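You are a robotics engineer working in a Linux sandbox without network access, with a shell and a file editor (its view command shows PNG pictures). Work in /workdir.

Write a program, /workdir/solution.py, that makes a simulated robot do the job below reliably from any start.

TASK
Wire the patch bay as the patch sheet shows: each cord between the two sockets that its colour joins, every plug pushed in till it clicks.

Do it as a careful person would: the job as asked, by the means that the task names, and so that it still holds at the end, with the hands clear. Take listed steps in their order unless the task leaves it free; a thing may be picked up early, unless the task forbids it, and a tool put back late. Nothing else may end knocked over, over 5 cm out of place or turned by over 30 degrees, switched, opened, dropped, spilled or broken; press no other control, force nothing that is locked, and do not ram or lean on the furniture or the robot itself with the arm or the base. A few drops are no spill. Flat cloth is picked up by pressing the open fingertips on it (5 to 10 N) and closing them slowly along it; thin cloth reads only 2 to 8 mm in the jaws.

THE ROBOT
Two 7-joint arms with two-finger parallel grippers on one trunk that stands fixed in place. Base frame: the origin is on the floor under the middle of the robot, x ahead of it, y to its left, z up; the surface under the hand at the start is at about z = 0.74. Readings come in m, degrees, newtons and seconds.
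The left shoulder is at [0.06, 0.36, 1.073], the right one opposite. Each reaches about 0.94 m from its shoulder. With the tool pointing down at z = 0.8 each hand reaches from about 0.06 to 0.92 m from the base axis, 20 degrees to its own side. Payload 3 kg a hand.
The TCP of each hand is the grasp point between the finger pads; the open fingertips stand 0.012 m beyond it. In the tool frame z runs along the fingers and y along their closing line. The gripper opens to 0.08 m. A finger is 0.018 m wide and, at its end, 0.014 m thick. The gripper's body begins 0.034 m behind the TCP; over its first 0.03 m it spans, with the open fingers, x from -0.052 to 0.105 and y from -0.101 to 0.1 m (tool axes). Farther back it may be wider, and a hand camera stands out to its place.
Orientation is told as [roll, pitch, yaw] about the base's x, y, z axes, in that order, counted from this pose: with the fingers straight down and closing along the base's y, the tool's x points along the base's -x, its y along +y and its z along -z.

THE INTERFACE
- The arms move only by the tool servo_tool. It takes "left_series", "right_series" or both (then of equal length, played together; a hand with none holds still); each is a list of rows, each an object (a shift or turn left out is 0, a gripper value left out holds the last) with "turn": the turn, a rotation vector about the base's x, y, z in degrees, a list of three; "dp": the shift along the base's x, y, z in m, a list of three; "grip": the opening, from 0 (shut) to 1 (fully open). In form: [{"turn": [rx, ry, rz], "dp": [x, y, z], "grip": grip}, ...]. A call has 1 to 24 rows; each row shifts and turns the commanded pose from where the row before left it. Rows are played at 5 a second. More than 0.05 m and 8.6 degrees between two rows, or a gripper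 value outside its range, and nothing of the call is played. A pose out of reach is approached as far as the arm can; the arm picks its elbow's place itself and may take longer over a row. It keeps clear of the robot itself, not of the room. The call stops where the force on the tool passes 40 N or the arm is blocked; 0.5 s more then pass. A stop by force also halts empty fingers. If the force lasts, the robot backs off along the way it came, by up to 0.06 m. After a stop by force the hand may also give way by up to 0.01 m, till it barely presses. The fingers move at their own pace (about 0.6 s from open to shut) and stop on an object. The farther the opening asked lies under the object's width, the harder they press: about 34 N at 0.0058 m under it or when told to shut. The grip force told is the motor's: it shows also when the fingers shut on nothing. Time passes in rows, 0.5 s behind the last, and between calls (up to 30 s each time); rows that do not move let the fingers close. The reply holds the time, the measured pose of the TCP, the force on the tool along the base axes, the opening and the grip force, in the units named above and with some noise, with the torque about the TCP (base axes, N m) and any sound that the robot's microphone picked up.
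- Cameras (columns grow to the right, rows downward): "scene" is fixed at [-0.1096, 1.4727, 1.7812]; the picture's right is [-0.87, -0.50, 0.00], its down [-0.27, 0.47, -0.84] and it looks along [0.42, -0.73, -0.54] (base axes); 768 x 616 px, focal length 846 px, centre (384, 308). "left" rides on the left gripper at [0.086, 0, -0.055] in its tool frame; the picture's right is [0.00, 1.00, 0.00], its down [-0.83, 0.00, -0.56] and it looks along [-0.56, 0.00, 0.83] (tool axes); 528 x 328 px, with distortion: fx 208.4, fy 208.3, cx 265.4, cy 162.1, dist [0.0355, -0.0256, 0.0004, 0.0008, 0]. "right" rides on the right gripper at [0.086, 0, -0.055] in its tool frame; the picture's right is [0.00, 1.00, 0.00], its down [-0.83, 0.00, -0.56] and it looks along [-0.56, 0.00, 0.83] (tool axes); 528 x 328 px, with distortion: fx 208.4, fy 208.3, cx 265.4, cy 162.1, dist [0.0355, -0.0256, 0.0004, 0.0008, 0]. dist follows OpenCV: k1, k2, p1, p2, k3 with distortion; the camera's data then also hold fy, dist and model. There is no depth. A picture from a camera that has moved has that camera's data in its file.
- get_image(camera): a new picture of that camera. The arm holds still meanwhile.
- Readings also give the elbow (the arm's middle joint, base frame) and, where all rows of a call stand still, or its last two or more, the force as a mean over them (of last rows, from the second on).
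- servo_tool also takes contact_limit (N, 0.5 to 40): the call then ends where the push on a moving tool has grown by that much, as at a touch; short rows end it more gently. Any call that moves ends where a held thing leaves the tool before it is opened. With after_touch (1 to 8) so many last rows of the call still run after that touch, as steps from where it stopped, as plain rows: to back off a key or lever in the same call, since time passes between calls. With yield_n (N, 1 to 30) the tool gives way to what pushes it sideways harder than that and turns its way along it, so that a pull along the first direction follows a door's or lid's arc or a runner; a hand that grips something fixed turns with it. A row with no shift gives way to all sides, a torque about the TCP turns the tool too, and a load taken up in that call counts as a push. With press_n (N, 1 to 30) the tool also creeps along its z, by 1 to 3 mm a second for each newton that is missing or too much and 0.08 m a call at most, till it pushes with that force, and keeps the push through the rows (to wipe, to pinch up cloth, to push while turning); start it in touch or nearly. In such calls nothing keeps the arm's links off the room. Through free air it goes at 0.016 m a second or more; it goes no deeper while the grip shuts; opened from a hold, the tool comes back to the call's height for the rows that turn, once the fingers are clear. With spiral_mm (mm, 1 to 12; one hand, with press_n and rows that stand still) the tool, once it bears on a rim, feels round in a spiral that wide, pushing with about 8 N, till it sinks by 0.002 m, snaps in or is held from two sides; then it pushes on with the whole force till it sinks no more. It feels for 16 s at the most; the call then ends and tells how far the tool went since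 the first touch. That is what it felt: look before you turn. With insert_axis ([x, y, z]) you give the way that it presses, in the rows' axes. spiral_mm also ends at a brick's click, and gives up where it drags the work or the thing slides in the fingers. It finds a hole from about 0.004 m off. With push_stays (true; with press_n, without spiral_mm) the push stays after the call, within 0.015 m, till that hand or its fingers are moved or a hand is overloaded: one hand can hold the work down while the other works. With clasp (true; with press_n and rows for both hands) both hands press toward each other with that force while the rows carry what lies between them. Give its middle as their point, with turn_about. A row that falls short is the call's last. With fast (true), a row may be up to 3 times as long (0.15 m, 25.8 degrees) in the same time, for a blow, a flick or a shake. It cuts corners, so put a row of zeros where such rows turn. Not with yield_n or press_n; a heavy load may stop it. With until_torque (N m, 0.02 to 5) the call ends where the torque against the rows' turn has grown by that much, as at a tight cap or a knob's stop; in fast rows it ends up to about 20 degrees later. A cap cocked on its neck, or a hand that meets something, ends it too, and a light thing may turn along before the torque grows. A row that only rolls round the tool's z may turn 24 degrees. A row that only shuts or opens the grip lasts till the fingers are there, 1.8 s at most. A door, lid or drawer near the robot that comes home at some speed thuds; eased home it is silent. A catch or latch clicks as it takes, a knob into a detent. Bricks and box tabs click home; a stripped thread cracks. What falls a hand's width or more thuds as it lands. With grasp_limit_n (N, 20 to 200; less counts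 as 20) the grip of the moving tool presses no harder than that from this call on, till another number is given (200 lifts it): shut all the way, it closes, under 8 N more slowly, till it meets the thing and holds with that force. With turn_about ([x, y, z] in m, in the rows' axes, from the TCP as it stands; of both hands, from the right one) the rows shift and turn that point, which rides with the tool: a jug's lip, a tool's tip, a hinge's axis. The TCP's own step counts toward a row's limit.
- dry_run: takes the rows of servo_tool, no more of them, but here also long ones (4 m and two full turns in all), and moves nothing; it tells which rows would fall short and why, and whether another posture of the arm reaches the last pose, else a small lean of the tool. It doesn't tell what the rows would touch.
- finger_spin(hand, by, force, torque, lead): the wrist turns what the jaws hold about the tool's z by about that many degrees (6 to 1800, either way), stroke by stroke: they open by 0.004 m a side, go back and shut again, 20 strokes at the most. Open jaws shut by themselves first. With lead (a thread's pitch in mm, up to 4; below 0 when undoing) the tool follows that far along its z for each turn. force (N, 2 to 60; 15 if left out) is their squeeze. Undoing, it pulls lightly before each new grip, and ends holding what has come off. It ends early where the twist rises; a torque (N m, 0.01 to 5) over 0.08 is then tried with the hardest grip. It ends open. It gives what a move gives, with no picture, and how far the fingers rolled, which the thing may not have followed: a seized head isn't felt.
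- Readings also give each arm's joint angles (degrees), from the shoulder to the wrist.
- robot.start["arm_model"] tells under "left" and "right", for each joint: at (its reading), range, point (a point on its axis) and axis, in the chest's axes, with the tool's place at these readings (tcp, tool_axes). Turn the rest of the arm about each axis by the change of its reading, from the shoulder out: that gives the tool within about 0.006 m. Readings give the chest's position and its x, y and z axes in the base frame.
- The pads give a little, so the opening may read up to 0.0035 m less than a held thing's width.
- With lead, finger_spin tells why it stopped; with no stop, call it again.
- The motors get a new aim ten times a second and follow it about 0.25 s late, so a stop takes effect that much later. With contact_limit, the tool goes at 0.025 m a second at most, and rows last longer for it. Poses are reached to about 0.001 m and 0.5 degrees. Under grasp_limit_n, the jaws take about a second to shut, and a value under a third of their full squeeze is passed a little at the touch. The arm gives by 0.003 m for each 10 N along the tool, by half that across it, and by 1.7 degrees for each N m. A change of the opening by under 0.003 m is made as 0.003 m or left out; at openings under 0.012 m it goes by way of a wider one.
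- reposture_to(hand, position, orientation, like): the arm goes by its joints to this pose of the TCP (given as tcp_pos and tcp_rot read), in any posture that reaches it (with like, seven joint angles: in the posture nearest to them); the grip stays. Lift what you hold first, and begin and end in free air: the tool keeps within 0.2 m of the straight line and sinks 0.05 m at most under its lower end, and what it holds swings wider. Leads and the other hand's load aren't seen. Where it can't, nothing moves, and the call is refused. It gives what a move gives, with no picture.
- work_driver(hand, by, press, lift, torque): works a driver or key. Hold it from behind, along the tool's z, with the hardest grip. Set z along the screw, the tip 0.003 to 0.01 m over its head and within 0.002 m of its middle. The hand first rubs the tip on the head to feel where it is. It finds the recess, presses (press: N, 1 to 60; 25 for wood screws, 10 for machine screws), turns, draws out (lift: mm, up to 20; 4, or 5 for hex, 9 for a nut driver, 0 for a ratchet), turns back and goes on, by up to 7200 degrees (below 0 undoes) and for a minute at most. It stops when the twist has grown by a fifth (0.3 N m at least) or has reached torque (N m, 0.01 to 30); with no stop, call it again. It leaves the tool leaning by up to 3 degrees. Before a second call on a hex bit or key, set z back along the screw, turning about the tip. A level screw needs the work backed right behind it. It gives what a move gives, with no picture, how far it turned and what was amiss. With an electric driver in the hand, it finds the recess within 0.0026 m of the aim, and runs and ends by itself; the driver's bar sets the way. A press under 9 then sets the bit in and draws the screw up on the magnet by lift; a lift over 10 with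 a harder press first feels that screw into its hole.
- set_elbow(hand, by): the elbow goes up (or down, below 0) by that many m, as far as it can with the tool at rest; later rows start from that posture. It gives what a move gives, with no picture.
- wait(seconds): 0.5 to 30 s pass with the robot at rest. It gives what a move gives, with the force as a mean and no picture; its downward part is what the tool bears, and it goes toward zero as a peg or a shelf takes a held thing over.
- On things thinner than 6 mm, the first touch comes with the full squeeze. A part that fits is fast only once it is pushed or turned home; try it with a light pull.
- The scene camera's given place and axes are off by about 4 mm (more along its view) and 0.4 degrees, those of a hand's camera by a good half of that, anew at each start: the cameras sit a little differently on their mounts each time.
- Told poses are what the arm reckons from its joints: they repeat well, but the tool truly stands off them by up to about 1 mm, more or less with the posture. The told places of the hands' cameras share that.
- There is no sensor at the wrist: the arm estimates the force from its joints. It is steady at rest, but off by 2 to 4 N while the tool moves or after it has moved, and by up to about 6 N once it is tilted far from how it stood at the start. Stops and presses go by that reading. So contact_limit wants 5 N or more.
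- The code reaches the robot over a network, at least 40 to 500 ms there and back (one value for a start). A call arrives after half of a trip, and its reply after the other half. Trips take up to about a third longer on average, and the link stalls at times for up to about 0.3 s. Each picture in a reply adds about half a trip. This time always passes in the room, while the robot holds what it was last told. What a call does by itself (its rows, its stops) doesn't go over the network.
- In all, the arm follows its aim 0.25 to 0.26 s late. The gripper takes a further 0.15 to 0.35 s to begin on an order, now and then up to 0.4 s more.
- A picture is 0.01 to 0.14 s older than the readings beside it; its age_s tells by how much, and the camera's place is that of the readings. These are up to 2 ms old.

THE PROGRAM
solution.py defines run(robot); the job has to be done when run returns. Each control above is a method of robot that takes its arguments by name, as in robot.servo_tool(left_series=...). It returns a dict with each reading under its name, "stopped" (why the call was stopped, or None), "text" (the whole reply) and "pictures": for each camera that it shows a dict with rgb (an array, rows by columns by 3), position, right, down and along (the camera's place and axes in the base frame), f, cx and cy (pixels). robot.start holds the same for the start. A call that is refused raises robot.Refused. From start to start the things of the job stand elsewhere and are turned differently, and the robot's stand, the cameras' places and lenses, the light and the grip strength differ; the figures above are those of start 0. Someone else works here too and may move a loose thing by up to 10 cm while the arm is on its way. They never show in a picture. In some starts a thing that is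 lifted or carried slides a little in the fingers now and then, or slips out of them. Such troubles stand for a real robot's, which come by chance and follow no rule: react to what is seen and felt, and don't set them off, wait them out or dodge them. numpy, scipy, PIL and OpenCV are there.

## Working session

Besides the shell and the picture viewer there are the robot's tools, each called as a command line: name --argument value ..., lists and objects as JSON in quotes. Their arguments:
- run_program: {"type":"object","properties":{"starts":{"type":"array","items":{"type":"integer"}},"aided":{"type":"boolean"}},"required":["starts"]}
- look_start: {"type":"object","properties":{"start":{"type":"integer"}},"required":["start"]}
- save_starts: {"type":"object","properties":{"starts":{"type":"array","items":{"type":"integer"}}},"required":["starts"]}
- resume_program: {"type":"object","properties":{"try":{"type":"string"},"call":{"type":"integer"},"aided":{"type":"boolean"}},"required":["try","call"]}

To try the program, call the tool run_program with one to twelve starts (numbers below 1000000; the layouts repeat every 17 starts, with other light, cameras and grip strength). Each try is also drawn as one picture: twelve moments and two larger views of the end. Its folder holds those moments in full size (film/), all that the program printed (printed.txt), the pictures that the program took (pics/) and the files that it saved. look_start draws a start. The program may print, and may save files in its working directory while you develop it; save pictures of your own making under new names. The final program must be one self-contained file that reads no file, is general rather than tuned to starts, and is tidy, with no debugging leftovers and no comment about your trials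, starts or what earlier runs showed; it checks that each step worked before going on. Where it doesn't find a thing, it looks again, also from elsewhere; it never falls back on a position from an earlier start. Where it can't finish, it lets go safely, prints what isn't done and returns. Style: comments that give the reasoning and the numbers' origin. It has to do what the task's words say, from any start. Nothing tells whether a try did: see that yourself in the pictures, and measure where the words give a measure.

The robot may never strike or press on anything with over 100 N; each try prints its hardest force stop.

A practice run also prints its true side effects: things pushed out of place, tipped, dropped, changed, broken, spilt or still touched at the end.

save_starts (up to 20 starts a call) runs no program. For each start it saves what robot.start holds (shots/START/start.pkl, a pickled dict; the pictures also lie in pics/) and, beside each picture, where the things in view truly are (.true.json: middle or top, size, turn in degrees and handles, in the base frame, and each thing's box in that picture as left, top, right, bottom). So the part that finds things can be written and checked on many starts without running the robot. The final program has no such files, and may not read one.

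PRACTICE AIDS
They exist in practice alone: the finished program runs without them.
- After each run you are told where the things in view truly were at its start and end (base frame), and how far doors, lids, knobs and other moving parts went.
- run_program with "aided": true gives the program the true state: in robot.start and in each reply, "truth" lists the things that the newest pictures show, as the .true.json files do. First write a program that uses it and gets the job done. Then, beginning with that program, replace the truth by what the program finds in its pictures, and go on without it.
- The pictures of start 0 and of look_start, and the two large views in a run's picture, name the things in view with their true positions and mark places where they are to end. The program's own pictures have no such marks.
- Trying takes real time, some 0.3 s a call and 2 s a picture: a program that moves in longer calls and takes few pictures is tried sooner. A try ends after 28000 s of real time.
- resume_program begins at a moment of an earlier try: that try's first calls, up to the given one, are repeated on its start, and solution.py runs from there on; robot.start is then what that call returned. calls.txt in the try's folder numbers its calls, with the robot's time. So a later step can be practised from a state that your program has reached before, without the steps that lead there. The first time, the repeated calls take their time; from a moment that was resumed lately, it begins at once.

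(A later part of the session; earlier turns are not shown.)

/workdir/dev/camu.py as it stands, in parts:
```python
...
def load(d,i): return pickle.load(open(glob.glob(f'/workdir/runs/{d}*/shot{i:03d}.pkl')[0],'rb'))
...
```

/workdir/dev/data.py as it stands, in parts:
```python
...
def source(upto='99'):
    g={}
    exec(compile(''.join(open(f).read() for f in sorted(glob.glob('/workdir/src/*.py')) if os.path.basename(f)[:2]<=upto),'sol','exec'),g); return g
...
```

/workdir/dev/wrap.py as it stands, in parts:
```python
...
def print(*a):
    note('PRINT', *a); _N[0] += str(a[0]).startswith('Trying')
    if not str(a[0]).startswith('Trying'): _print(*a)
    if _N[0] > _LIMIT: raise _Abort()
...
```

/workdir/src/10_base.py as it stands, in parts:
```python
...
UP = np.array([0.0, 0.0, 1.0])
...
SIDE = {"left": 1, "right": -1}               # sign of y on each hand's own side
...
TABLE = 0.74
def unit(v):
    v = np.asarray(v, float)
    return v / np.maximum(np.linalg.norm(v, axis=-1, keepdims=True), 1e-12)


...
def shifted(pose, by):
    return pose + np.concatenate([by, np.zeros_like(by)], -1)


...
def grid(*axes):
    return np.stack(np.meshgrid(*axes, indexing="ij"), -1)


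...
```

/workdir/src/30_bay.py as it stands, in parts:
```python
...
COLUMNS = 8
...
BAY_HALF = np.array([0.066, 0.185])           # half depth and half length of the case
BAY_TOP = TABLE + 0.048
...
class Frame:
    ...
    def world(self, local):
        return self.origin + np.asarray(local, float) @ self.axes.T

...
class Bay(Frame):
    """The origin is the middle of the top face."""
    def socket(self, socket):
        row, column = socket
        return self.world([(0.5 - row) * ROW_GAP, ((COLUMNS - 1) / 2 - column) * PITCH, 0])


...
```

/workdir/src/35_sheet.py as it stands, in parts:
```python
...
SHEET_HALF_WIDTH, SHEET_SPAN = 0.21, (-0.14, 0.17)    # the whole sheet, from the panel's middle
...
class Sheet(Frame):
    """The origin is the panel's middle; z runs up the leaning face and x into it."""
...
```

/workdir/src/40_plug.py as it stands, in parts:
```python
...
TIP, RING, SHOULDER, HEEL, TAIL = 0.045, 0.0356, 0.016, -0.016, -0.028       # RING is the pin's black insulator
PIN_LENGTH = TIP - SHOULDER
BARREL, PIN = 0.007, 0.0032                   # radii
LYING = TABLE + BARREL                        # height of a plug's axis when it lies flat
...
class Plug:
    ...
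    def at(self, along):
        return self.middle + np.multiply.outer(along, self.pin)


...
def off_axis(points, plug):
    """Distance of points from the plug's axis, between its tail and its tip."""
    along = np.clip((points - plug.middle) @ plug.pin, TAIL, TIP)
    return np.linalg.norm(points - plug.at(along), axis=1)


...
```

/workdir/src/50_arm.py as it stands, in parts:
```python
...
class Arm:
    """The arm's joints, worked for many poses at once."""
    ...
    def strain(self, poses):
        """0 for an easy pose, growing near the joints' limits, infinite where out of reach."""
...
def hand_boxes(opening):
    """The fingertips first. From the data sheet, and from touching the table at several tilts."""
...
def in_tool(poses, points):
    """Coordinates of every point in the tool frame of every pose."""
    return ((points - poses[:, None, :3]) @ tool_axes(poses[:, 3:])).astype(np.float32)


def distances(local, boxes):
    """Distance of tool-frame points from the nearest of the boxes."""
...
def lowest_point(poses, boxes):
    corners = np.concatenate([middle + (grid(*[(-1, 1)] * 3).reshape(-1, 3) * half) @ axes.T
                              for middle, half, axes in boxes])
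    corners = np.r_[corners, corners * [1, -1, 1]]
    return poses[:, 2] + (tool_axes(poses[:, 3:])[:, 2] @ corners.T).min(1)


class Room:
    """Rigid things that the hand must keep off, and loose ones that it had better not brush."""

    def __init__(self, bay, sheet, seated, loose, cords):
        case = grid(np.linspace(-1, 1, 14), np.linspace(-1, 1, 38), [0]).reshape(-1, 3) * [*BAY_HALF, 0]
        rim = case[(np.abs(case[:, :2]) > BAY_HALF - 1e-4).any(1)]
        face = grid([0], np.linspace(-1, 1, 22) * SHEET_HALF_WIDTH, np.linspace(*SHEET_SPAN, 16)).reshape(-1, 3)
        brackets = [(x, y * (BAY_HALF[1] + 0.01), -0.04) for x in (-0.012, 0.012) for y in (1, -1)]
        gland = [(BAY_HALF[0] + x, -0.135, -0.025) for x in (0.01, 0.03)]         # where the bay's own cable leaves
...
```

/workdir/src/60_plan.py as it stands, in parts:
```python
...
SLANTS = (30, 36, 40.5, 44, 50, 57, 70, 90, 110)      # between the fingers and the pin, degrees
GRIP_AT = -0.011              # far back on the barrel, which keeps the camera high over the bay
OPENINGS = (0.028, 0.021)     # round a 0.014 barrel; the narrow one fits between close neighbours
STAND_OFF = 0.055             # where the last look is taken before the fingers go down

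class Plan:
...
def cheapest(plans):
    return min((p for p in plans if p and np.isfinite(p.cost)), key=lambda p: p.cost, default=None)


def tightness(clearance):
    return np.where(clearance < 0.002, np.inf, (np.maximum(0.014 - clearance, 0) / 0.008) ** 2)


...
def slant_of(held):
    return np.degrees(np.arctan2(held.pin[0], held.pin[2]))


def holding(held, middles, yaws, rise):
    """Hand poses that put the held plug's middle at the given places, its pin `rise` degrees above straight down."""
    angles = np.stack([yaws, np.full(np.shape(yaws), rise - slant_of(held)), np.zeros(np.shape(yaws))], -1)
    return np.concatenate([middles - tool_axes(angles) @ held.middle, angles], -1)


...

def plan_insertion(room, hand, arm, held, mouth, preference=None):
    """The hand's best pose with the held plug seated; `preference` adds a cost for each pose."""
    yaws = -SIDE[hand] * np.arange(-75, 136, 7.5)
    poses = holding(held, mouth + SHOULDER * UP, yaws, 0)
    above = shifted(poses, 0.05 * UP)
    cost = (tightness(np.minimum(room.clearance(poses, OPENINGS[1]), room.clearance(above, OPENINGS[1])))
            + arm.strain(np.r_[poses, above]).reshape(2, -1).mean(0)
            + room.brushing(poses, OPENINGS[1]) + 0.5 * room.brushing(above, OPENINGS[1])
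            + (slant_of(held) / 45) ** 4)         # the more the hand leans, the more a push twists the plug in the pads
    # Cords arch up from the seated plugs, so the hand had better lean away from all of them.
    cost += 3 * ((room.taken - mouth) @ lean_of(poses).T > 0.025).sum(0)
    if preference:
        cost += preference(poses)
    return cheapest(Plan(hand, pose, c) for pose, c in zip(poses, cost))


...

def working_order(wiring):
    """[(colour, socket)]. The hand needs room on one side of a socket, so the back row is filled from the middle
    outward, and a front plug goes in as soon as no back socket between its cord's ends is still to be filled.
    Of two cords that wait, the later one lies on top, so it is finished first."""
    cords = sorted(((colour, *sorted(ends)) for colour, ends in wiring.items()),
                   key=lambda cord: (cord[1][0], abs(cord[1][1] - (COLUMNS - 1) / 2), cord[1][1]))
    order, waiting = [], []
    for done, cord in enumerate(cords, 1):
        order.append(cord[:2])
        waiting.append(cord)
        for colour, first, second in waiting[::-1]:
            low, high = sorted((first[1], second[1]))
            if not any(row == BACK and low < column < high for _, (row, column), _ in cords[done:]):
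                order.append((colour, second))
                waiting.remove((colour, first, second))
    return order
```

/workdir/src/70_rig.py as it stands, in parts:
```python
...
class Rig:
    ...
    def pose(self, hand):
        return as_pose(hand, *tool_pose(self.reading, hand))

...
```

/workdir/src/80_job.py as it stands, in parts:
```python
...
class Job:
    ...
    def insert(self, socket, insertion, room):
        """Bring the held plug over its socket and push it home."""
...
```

```bash
cd /workdir && python - <<'EOF'
s=open('src/50_arm.py').read()
a=s.index('class Room:')
s=s[:a]+'''def arch(first, second):
    """Points 0.01 m apart on a cord between two seated plugs: it stands up as half an ellipse, 0.16 m high."""
    angles = np.linspace(0, np.pi, 37)[:, None]
    return (first + second) / 2 + np.cos(angles) * (first - second) / 2 + (SEATED_HEIGHT + 0.16 * np.sin(angles)) * UP


class Room:
    """Rigid things that the hand must keep off, and loose ones that it had better not brush."""

    def __init__(self, bay, sheet, seated, loose=(), cords=()):
        case = grid(np.linspace(-1, 1, 14), np.linspace(-1, 1, 38), [0]).reshape(-1, 3) * [*BAY_HALF, 0]
        rim = case[(np.abs(case[:, :2]) > BAY_HALF - 1e-4).any(1)]
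        face = grid([0], np.linspace(-1, 1, 22) * SHEET_HALF_WIDTH, np.linspace(*SHEET_SPAN, 16)).reshape(-1, 3)
        brackets = [(x, y * (BAY_HALF[1] + 0.01), -0.04) for x in (-0.012, 0.012) for y in (1, -1)]
        gland = [(BAY_HALF[0] + x, -0.135, -0.025) for x in (0.01, 0.03)]         # where the bay's own cable leaves
        parts = [(bay.world(np.r_[case, rim - 0.015 * UP, rim - 0.03 * UP]), 0), (sheet.world(face), 0.012),
                 (bay.world(brackets), 0.012), (bay.world(gland), 0.018)]
        parts += [(bay.socket(s) + np.outer(np.arange(0.005, SEATED_HEIGHT + 0.002, 0.008), UP), BARREL) for s in seated]
        self.rigid = np.concatenate([points for points, _ in parts])
        self.radii = np.concatenate([np.full(len(points), radius) for points, radius in parts])
        self.arches = np.concatenate([np.zeros((0, 3))] + [arch(bay.socket(a), bay.socket(b)) for a, b in
                                                           itertools.combinations(seated, 2) if seated[a] == seated[b]])
        self.loose, self.cords = loose, dict(cords)

    def clearance(self, poses, opening):
        """Least distance of the hand from anything rigid; the fingertips may go down to the table."""
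        boxes = hand_boxes(opening)
        near = np.linalg.norm(self.rigid - poses[:, :3].mean(0), axis=1) < 0.3 + np.ptp(poses[:, :3], axis=0).max()
        gaps = distances(in_tool(poses, self.rigid[near]), boxes) - self.radii[near]
        return np.minimum(gaps.min(1, initial=1), lowest_point(poses, boxes[1:]) - TABLE)

    def brushing(self, poses, opening, besides=None):
        """A cost for the cords and loose plugs that the hand would push aside."""
        boxes = hand_boxes(opening)
        # An arch gives way easily at its top, less so just over a plug.
        depth = np.maximum(1 - distances(in_tool(poses, self.arches), boxes) / 0.01, 0)
        cost = depth @ (0.015 / (self.arches[:, 2] - BAY_TOP - SEATED_HEIGHT + 0.02))
        soft = np.concatenate([np.zeros((0, 3)), *self.cords.values()])
        soft = soft[np.linalg.norm(soft - poses[:, :3].mean(0), axis=1) < 0.25]
        if besides:
            soft = soft[off_axis(soft, besides) > 0.012]
        cost += 0.3 * np.sqrt((distances(in_tool(poses, soft), boxes) < 0.003).sum(1))
        for plug in self.loose:
            if not besides or np.linalg.norm(plug.middle - besides.middle) > 0.008:
                gaps = distances(in_tool(poses, plug.at(np.linspace(HEEL, TIP, 9))), boxes)
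                cost += np.maximum(np.r_[[BARREL] * 5, [PIN] * 4] + 0.002 - gaps, 0).max(1) / 0.002
        return cost
'''
open('src/50_arm.py','w').write(s)
s=open('src/40_plug.py').read()
s=s.replace("PIN_LENGTH = TIP - SHOULDER\n","PIN_LENGTH, SEATED_HEIGHT = TIP - SHOULDER, SHOULDER - TAIL\n")
open('src/40_plug.py','w').write(s)
EOF
cat > dev/o4.py <<'EOF'
from data import *
import time
G=source('60'); globals().update({k:v for k,v in G.items() if not k.startswith('__')})
lay,wiring=pickle.load(open('dev/lay.pkl','rb'))
def hold(sl,off=.008):
    s=np.radians(sl); pin,out=np.array([np.sin(s),0,np.cos(s)]),np.array([np.cos(s),0,-np.sin(s)])
    return Plug('x',.011*pin-off*out,pin)
def table(s,hand,sock,done,sl,yaws):
    o,y,so,sy=lay[s]; bay=Bay(*o,y); sheet=Sheet(*so,sy,30); st=pickle.load(open(f'shots/{s}/start.pkl','rb'))
    room=Room(bay,sheet,{k:c for c in done for k in wiring[c]}); arm=Arm(st,hand)
    Y=-SIDE[hand]*np.array(yaws,float); m=bay.socket(sock)+SHOULDER*UP
    a=holding(hold(sl),m+.011*UP,Y,0); b=holding(hold(sl-8,.005),m,Y,0); c=shifted(a,.05*UP)
    cl=np.min([room.clearance(p,.021) for p in (a,b,c)],0); st=np.maximum(arm.strain(a),arm.strain(c)); br=room.brushing(a,.021)
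    return ' '.join(f'{1e3*c:3.0f}/{min(t,99):2.0f}/{r:2.0f}' for c,t,r in zip(cl,st,br))
for name,hand,sock,done,yaws in (('b5 after green','right',(0,4),['green'],[90,105,120,135,150]),('b4 after blue','left',(0,3),['blue'],[0,90,120,135,150]),
    ('f1 right','right',(1,0),['green','blue','white'],[-15,0,15,30,45]),('f8 left','left',(1,7),['green','blue'],[-15,0,15,30,45])):
    print(name,yaws)
    for s in (0,2,3,5,8,11,13): print('  ',s,table(s,hand,sock,done,41,yaws))
EOF
python dev/o4.py
```

```text
b5 after green [90, 105, 120, 135, 150]
   0  -5/ 0/ 2  -0/ 0/ 1  10/ 0/ 0  12/ 8/ 0  10/99/ 0
   2  -5/ 0/ 2  -0/ 0/ 1  10/ 0/ 0  12/ 0/ 0  10/ 0/ 0
   3  -5/ 0/ 2  -0/ 0/ 1  10/ 0/ 0  12/ 7/ 0  10/99/ 0
   5  -5/ 0/ 2  -0/ 0/ 1  10/ 0/ 0  12/ 0/ 0  10/ 7/ 0
   8  -5/ 0/ 2  -0/ 0/ 1  10/ 0/ 0  12/ 0/ 0  10/ 0/ 0
   11  -5/ 0/ 2  -0/ 0/ 1  10/ 0/ 0  12/ 0/ 0   0/ 0/ 0
   13  -5/ 0/ 2  -0/ 0/ 1  10/ 0/ 0  12/ 0/ 0  10/99/ 0
b4 after blue [0, 90, 120, 135, 150]
   0   2/ 1/ 2  12/ 0/ 1  -2/ 0/ 2   3/ 0/ 1  10/ 0/ 0
   2   2/99/ 2  12/ 0/ 1  -2/ 0/ 2   3/ 0/ 1  10/ 0/ 0
   3   2/ 0/ 2  12/ 0/ 1  -2/ 2/ 2   3/99/ 1  10/99/ 0
   5   2/ 0/ 2  12/ 0/ 1  -2/ 0/ 2   3/ 0/ 1   6/ 7/ 0
   8   2/ 0/ 2  12/ 0/ 1  -2/ 0/ 2   3/ 8/ 1  10/99/ 0
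   11   2/ 3/ 2  12/ 0/ 1  -2/ 0/ 2   3/ 0/ 1  10/ 0/ 0
   13   2/99/ 2  12/ 0/ 1  -2/ 0/ 2   1/ 0/ 1  -3/ 0/ 0
f1 right [-15, 0, 15, 30, 45]
   0   9/ 1/ 0   2/ 0/ 0  -3/ 0/ 0  -7/ 0/ 1  -6/ 0/ 2
   2   9/ 2/ 0   2/ 1/ 0  -3/ 1/ 0  -7/ 0/ 1  -6/ 0/ 2
   3   9/ 1/ 0   2/ 0/ 0  -3/ 0/ 0  -7/ 0/ 1  -6/ 0/ 2
   5   9/ 1/ 0   2/ 1/ 0  -3/ 0/ 0  -7/ 0/ 1  -6/ 0/ 2
   8   9/ 3/ 0   2/ 3/ 0  -3/ 1/ 0  -7/ 1/ 1  -6/ 1/ 2
   11   9/ 4/ 0   2/ 4/ 0  -3/ 4/ 0  -7/ 1/ 2  -6/ 1/ 2
   13   9/ 5/ 0   2/ 0/ 0  -3/ 0/ 0  -7/ 0/ 2  -6/ 0/ 2
f8 left [-15, 0, 15, 30, 45]
   0  12/ 3/ 0  12/ 3/ 0   2/ 1/ 1  -5/ 1/ 2   8/ 1/ 1
   2  12/ 4/ 0  12/ 4/ 0   3/ 4/ 1  -5/ 1/ 2   8/ 1/ 1
   3  12/ 0/ 0  12/ 0/ 0   3/ 0/ 1  -5/ 0/ 2   8/ 0/ 1
   5  12/ 1/ 0  12/ 1/ 0   3/ 0/ 1  -5/ 0/ 2   8/ 0/ 1
   8  12/ 1/ 0  12/ 0/ 0   3/ 0/ 1  -5/ 0/ 2   8/ 0/ 1
   11  12/ 2/ 0  12/ 1/ 0   3/ 1/ 1  -5/ 0/ 2   8/ 0/ 1
   13  12/99/ 0  12/99/ 0   3/99/ 1  -5/ 3/ 2   8/ 2/ 1
```

```bash
cd /workdir && python - <<'EOF'
s=open('src/60_plan.py').read()
a=s.index('def plan_insertion(')
s=s[:a]+'''def ideal_hold(colour, slant, offset):
    """A plug in the tool frame, its axis `offset` beyond the TCP."""
    sine, cosine = np.sin(np.radians(slant)), np.cos(np.radians(slant))
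    pin, out = np.array([sine, 0, cosine]), np.array([cosine, 0, -sine])
    return Plug(colour, -GRIP_AT * pin - offset * out, pin)


def steeper_hold(held):
    """The hold that is taken anew once a socket has the pin, where the camera would else come down on the bay."""
    return ideal_hold(held.colour, 33, 0.005)


def plan_insertion(room, hand, arm, held, mouth):
    """The hand's best pose with the held plug seated, and whether it has to change its hold halfway."""
    yaws = -SIDE[hand] * np.arange(-75, 151, 7.5)
    poses = holding(held, mouth + SHOULDER * UP, yaws, 0)
    above = shifted(poses, 0.05 * UP)
    cost = (arm.strain(np.r_[poses, above]).reshape(2, -1).mean(0) + (slant_of(held) / 45) ** 4
            + room.brushing(poses, OPENINGS[1]) + 0.5 * room.brushing(above, OPENINGS[1]))
    gaps = [room.clearance(p, OPENINGS[1]) for p in
            (above, poses, shifted(poses, DETENT * UP), holding(steeper_hold(held), mouth + SHOULDER * UP, yaws, 0))]
    costs = {False: cost + tightness(np.min(gaps[:2], 0)), True: cost + 1 + tightness(np.min([gaps[0], *gaps[2:]], 0))}
    return cheapest(Plan(hand, pose, c, regrip=regrip) for regrip in costs for pose, c in zip(poses, costs[regrip]))


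def lean_of(pose):
    """The level direction from a socket to the hand that holds a plug upright over it."""
    yaw = np.radians(pose[..., 3])
    return -np.stack([np.cos(yaw), np.sin(yaw), 0 * yaw], -1)


def plan_way_in(room, arm, seated):
    """The pose from which the hand comes to a socket: on the side that it leans to, which is free of plugs, and high
    enough for the pin to pass over them. It pushes cords aside from there, where from above it would trap them."""
    lean = lean_of(seated)
    aside = unit([min(lean[0], 0), lean[1], 0])               # not backwards: reach is short there, and the sheet near
    poses = np.array([shifted(seated, 0.085 * UP + gap * aside) for gap in (0.07, 0.045, 0.02, 0)])
    good = np.isfinite(arm.strain(poses)) & (room.clearance(poses, OPENINGS[1]) > 0.006)
    return poses[good.argmax()] if good.any() else shifted(seated, 0.06 * UP)


def plan_cord(bay, sheet, arms, seated, colour, ends):
    """Which hand takes which end: a Plan whose `steps` are the two (hand, socket), the back row first."""
    first, second = sorted(ends)
    held, plans = ideal_hold(colour, SLANTS[2], 0.008), []
    rooms = Room(bay, sheet, seated), Room(bay, sheet, {**seated, first: colour})
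    for hands in itertools.permutations(SIDE):
        steps = list(zip(hands, (first, second)))
        insertions = [plan_insertion(room, hand, arms[hand], held, bay.socket(socket))
                      for room, (hand, socket) in zip(rooms, steps)]
        plans.append(Plan(None, None, sum(i.cost if i else 100 for i in insertions), colour=colour, steps=steps,
                          insertions=insertions))
    return cheapest(plans)


def working_order(bay, sheet, arms, wiring):
    """The cords' plans, found backwards: last comes the cord that is easiest with all the others in place."""
    order, left = [], list(wiring)
    while left:
        order.insert(0, cheapest(
            plan_cord(bay, sheet, arms, {s: c for c in left if c != colour for s in wiring[c]}, colour, wiring[colour])
            for colour in left))
        left.remove(order[0].colour)
    return order
'''
s=s.replace("STAND_OFF = 0.055 ","DETENT = 0.01                 # how far short of home a pin meets the socket's spring\nSTAND_OFF = 0.055 ")
open('src/60_plan.py','w').write(s)
EOF
cat > dev/o5.py <<'EOF'
from data import *
import time
G=source('60'); globals().update({k:v for k,v in G.items() if not k.startswith('__')})
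lay,wiring=pickle.load(open('dev/lay.pkl','rb'))
for s in map(int,sys.argv[1:]):
    o,y,so,sy=lay[s]; bay=Bay(*o,y); sheet=Sheet(*so,sy,30); st=pickle.load(open(f'shots/{s}/start.pkl','rb'))
    arms={h:Arm(st,h) for h in SIDE}; t=time.time()
    order=working_order(bay,sheet,arms,wiring)
    print(s,' | '.join(p.colour[0]+' '+' '.join(f"{h[0].upper()}{'bf'[k[0]]}{k[1]+1}:"+(f"{-SIDE[h]*i.pose[3]:.0f}{'*'*i.regrip}/{i.cost:.0f}" if i else 'X') for (h,k),i in zip(p.steps,p.insertions)) for p in order),'%.0fs'%(time.time()-t))
EOF
python dev/o5.py 0 1 2 3 4 5 6 7 8 & python dev/o5.py 9 10 11 12 13 14 15 16 > /tmp/b.txt; wait; cat /tmp/b.txt
```

```text
0 b Lb5:135/1 Rf2:52/1 | g Lb4:142/1 Rf6:52/1 | w Rb6:128/1 Lf8:8/2 | y Lb2:135/1 Rf1:-8/1 | o Rb8:135/1 Lf5:52/1 | r Lb1:150/1 Rf3:8/2 3s
1 b Lb5:135/1 Rf2:52/1 | g Lb4:150/1 Rf6:52/1 | w Rb6:128/1 Lf8:8/2 | y Lb2:135/1 Rf1:-8/1 | o Rb8:135/1 Lf5:52/1 | r Lb1:150/1 Rf3:8/2 3s
2 w Lb6:142/1 Rf8:150/1 | b Lb5:150/1 Rf2:52/1 | g Lb4:150/1 Rf6:60/4 | r Lb1:150/1 Rf3:22/2 | o Rb8:135/1 Lf5:60/3 | y Rb2:120/3 Lf1:98/1 3s
3 g Rb4:15/1 Lf6:38/1 | b Rb5:128/1 Lf2:52/1 | y Lb2:105/1 Rf1:-8/1 | r Lb1:120/1 Rf3:15/1 | w Rb6:128/1 Lf8:-8/1 | o Rb8:128/1 Lf5:8/2 3s
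4 g Rb4:150/1 Lf6:150*/2 | b Rb5:150/1 Lf2:120/1 | y Rb2:120/3 Lf1:135/1 | r Lb1:150/1 Rf3:30/3 | w Rb6:150/1 Lf8:8/2 | o Rb8:150/1 Lf5:60/3 3s
5 g Lb4:135/1 Rf6:52/1 | b Rb5:135/1 Lf2:120/1 | y Lb2:135/1 Rf1:-8/2 | w Rb6:142/1 Lf8:0/1 | o Rb8:150/1 Lf5:52/1 | r Lb1:150/1 Rf3:8/2 3s
6 g Rb4:150/1 Lf6:150*/2 | b Rb5:150/1 Lf2:120/1 | y Rb2:120/3 Lf1:135/1 | r Lb1:150/1 Rf3:30/3 | w Rb6:150/1 Lf8:8/2 | o Rb8:142/1 Lf5:60/3 2s
7 w Lb6:150/1 Rf8:150/1 | b Lb5:150/1 Rf2:52/1 | g Lb4:150/1 Rf6:60/4 | o Rb8:150/1 Lf5:60/2 | y Lb2:150/1 Rf1:-8/2 | r Lb1:150/1 Rf3:8/2 3s
8 g Rb4:135/1 Lf6:38/1 | b Rb5:142/1 Lf2:60/1 | y Rb2:120/3 Lf1:135/1 | r Lb1:135/1 Rf3:15/2 | w Rb6:150/1 Lf8:-8/1 | o Rb8:150/1 Lf5:8/2 3s
9 g Rb4:150/1 Lf6:30/1 | r Lb1:150/1 Rf3:52/2 | b Rb5:150/1 Lf2:60/2 | y Rb2:120/3 Lf1:98/1 | w Rb6:150/1 Lf8:8/2 | o Rb8:150/1 Lf5:60/3 3s
10 g Rb4:135/1 Lf6:30/1 | b Rb5:142/1 Lf2:120/1 | y Lb2:135/1 Rf1:-8/2 | r Lb1:142/1 Rf3:15/2 | w Rb6:142/1 Lf8:0/1 | o Rb8:150/1 Lf5:8/2 3s
11 g Rb4:135/1 Lf6:30/1 | r Lb1:150/1 Rf3:52/2 | b Rb5:128/1 Lf2:60/2 | y Rb2:120/3 Lf1:98/1 | w Rb6:128/1 Lf8:8/2 | o Rb8:135/1 Lf5:60/3 3s
12 w Lb6:150/1 Rf8:150/1 | b Lb5:150/1 Rf2:52/1 | g Lb4:150/1 Rf6:60/4 | o Rb8:150/1 Lf5:60/2 | y Lb2:150/1 Rf1:-8/2 | r Lb1:150/1 Rf3:8/2 3s
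13 g Rb4:15/1 Lf6:150*/2 | b Rb5:128/1 Lf2:120/1 | w Rb6:135/1 Lf8:75*/4 | y Lb2:120/1 Rf1:-8/2 | o Rb8:150/1 Lf5:60/2 | r Lb1:75/2 Rf3:8/2 3s
14 g Rb4:150/1 Lf6:30/1 | r Lb1:150/1 Rf3:52/2 | b Rb5:150/1 Lf2:60/2 | y Rb2:120/3 Lf1:98/1 | w Rb6:150/1 Lf8:8/2 | o Rb8:150/1 Lf5:60/3 3s
15 w Lb6:150/1 Rf8:150/1 | b Lb5:150/1 Rf2:52/1 | g Lb4:150/1 Rf6:60/4 | r Lb1:150/1 Rf3:22/2 | o Rb8:150/1 Lf5:60/3 | y Rb2:120/3 Lf1:98/1 2s
16 g Lb4:135/1 Rf6:52/1 | b Rb5:135/1 Lf2:120/1 | y Lb2:135/1 Rf1:-8/2 | w Rb6:135/1 Lf8:0/1 | o Rb8:150/1 Lf5:52/1 | r Lb1:135/1 Rf3:8/2 3s
```

```bash
cd /workdir && python - <<'EOF'
s=open('src/60_plan.py').read()
a=s.index('def plan_cord(')
s=s[:a]+'''def working_order(wiring):
    """[(colour, first socket, second socket)]. A hand needs room on one side of a socket, so the back row is filled
    from the middle outward, and each cord's back plug goes in before its front plug."""
    cords = [(colour, *sorted(ends)) for colour, ends in wiring.items()]
    return sorted(cords, key=lambda cord: (cord[1][0], abs(cord[1][1] - (COLUMNS - 1) / 2), cord[1][1]))
'''
s=s.replace('''def plan_insertion(room, hand, arm, held, mouth):
    """The hand's best pose with the held plug seated, and whether it has to change its hold halfway."""
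    yaws = -SIDE[hand] * np.arange(-75, 151, 7.5)
''','''def plan_insertion(room, hand, arm, held, mouth, inward):
    """The hand's best pose with the held plug seated, turned about `inward` degrees (at 0 it leans towards the
    robot, at 90 to its own side), and whether it has to change its hold halfway."""
    turns = inward + np.arange(-45, 76, 7.5)
    yaws = -SIDE[hand] * turns
''').replace('''+ (slant_of(held) / 45) ** 4
''','''+ ((turns - inward) / 40) ** 2
''')
open('src/60_plan.py','w').write(s)
EOF
cat > dev/o5.py <<'EOF'
from data import *
import time
G=source('60'); globals().update({k:v for k,v in G.items() if not k.startswith('__')})
lay,wiring=pickle.load(open('dev/lay.pkl','rb'))
for s in map(int,sys.argv[2:]):
    o,y,so,sy=lay[s]; bay=Bay(*o,y); sheet=Sheet(*so,sy,30); st=pickle.load(open(f'shots/{s}/start.pkl','rb'))
    arms={h:Arm(st,h) for h in SIDE}; t=time.time(); seated={}; out=[]
    for c,a,b in working_order(wiring):
        hs=['left','right'][::1 if a[1]<4 else -1]
        for h,k,w in zip(hs,(a,b),(90,0)):
            i=plan_insertion(Room(bay,sheet,seated),h,arms[h],ideal_hold(c,float(sys.argv[1]),.007),bay.socket(k),w); seated[k]=c
            out.append(f"{h[0].upper()}{'bf'[k[0]]}{k[1]+1}:"+(f"{-SIDE[h]*i.pose[3]:.0f}{'*'*i.regrip}/{i.cost:.0f}" if i else 'X'))
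    print(s,' '.join(out))
EOF
python dev/o5.py 41 0 2 3 4 5 7 8 9 10 11 13; python dev/o5.py 45 0 3 11 13
```

```text
0 Lb4:128/1 Rf6:15/1 Rb5:128/1 Lf2:45/2 Rb6:128/1 Lf8:8/2 Lb2:90/0 Rf1:-8/1 Lb1:90/0 Rf3:15/1 Rb8:90/0 Lf5:52/4
2 Lb4:128/1 Rf6:52/3 Rb5:128/1 Lf2:52/3 Rb6:128/1 Lf8:0/3 Lb2:98/0 Rf1:-8/2 Lb1:98/0 Rf3:22/2 Rb8:98/0 Lf5:60/5
3 Lb4:90*/1 Rf6:0/1 Rb5:128/1 Lf2:8/0 Rb6:128/1 Lf8:0/0 Lb2:90/0 Rf1:-8/1 Lb1:90/0 Rf3:15/1 Rb8:90/0 Lf5:8/1
4 Lb4:128/1 Rf6:52/3 Rb5:128/1 Lf2:52/3 Rb6:128/1 Lf8:0/2 Lb2:98/0 Rf1:-8/3 Lb1:98/0 Rf3:30/3 Rb8:98/0 Lf5:60/5
5 Lb4:128/1 Rf6:15/2 Rb5:128/1 Lf2:52/2 Rb6:128/1 Lf8:0/1 Lb2:90/0 Rf1:-8/1 Lb1:90/0 Rf3:15/1 Rb8:90/0 Lf5:8/4
7 Lb4:128/1 Rf6:30/2 Rb5:128/1 Lf2:45/3 Rb6:128/1 Lf8:68*/7 Lb2:98/0 Rf1:-8/1 Lb1:98/0 Rf3:22/1 Rb8:90/0 Lf5:60/5
8 Lb4:90*/1 Rf6:52/2 Rb5:128/1 Lf2:15/1 Rb6:128/1 Lf8:0/0 Lb2:90/0 Rf1:-8/3 Lb1:90/0 Rf3:15/2 Rb8:90/0 Lf5:8/1
9 Lb4:128/1 Rf6:52/3 Rb5:128/1 Lf2:60/3 Rb6:128/1 Lf8:0/1 Lb2:90/0 Rf1:-8/4 Lb1:98/0 Rf3:22/3 Rb8:98/0 Lf5:52/5
10 Lb4:128/1 Rf6:52/2 Rb5:128/1 Lf2:15/2 Rb6:128/1 Lf8:0/0 Lb2:90/0 Rf1:-8/2 Lb1:90/0 Rf3:15/1 Rb8:90/0 Lf5:8/2
11 Lb4:128/1 Rf6:52/3 Rb5:128/1 Lf2:60/3 Rb6:128/1 Lf8:0/1 Lb2:90/0 Rf1:-8/4 Lb1:98/0 Rf3:22/3 Rb8:98/0 Lf5:60/5
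13 Lb4:98*/1 Rf6:30/2 Rb5:128/1 Lf2:38/2 Rb6:128/1 Lf8:68*/7 Lb2:82/1 Rf1:-8/1 Lb1:75/1 Rf3:15/1 Rb8:90/0 Lf5:60/5
0 Lb4:128/1 Rf6:22/2 Rb5:120*/2 Lf2:52/3 Rb6:128*/2 Lf8:68*/8 Lb2:90/0 Rf1:-8/1 Lb1:98/0 Rf3:22/1 Rb8:90/0 Lf5:60/5
3 Lb4:90*/3 Rf6:52/2 Rb5:120*/2 Lf2:8/1 Rb6:120/2 Lf8:0/0 Lb2:90/0 Rf1:-8/2 Lb1:90/0 Rf3:15/1 Rb8:98/0 Lf5:8/1
11 Lb4:128/1 Rf6:52/4 Rb5:128*/2 Lf2:60/4 Rb6:120/2 Lf8:8/2 Lb2:98/0 Rf1:X Lb1:98/0 Rf3:45/7 Rb8:98/0 Lf5:60/6
13 Lb4:120/2 Rf6:38/3 Rb5:135/2 Lf2:38/3 Rb6:120/2 Lf8:68*/8 Lb2:75/1 Rf1:-8/1 Lb1:75/1 Rf3:22/1 Rb8:90/0 Lf5:60/6
```

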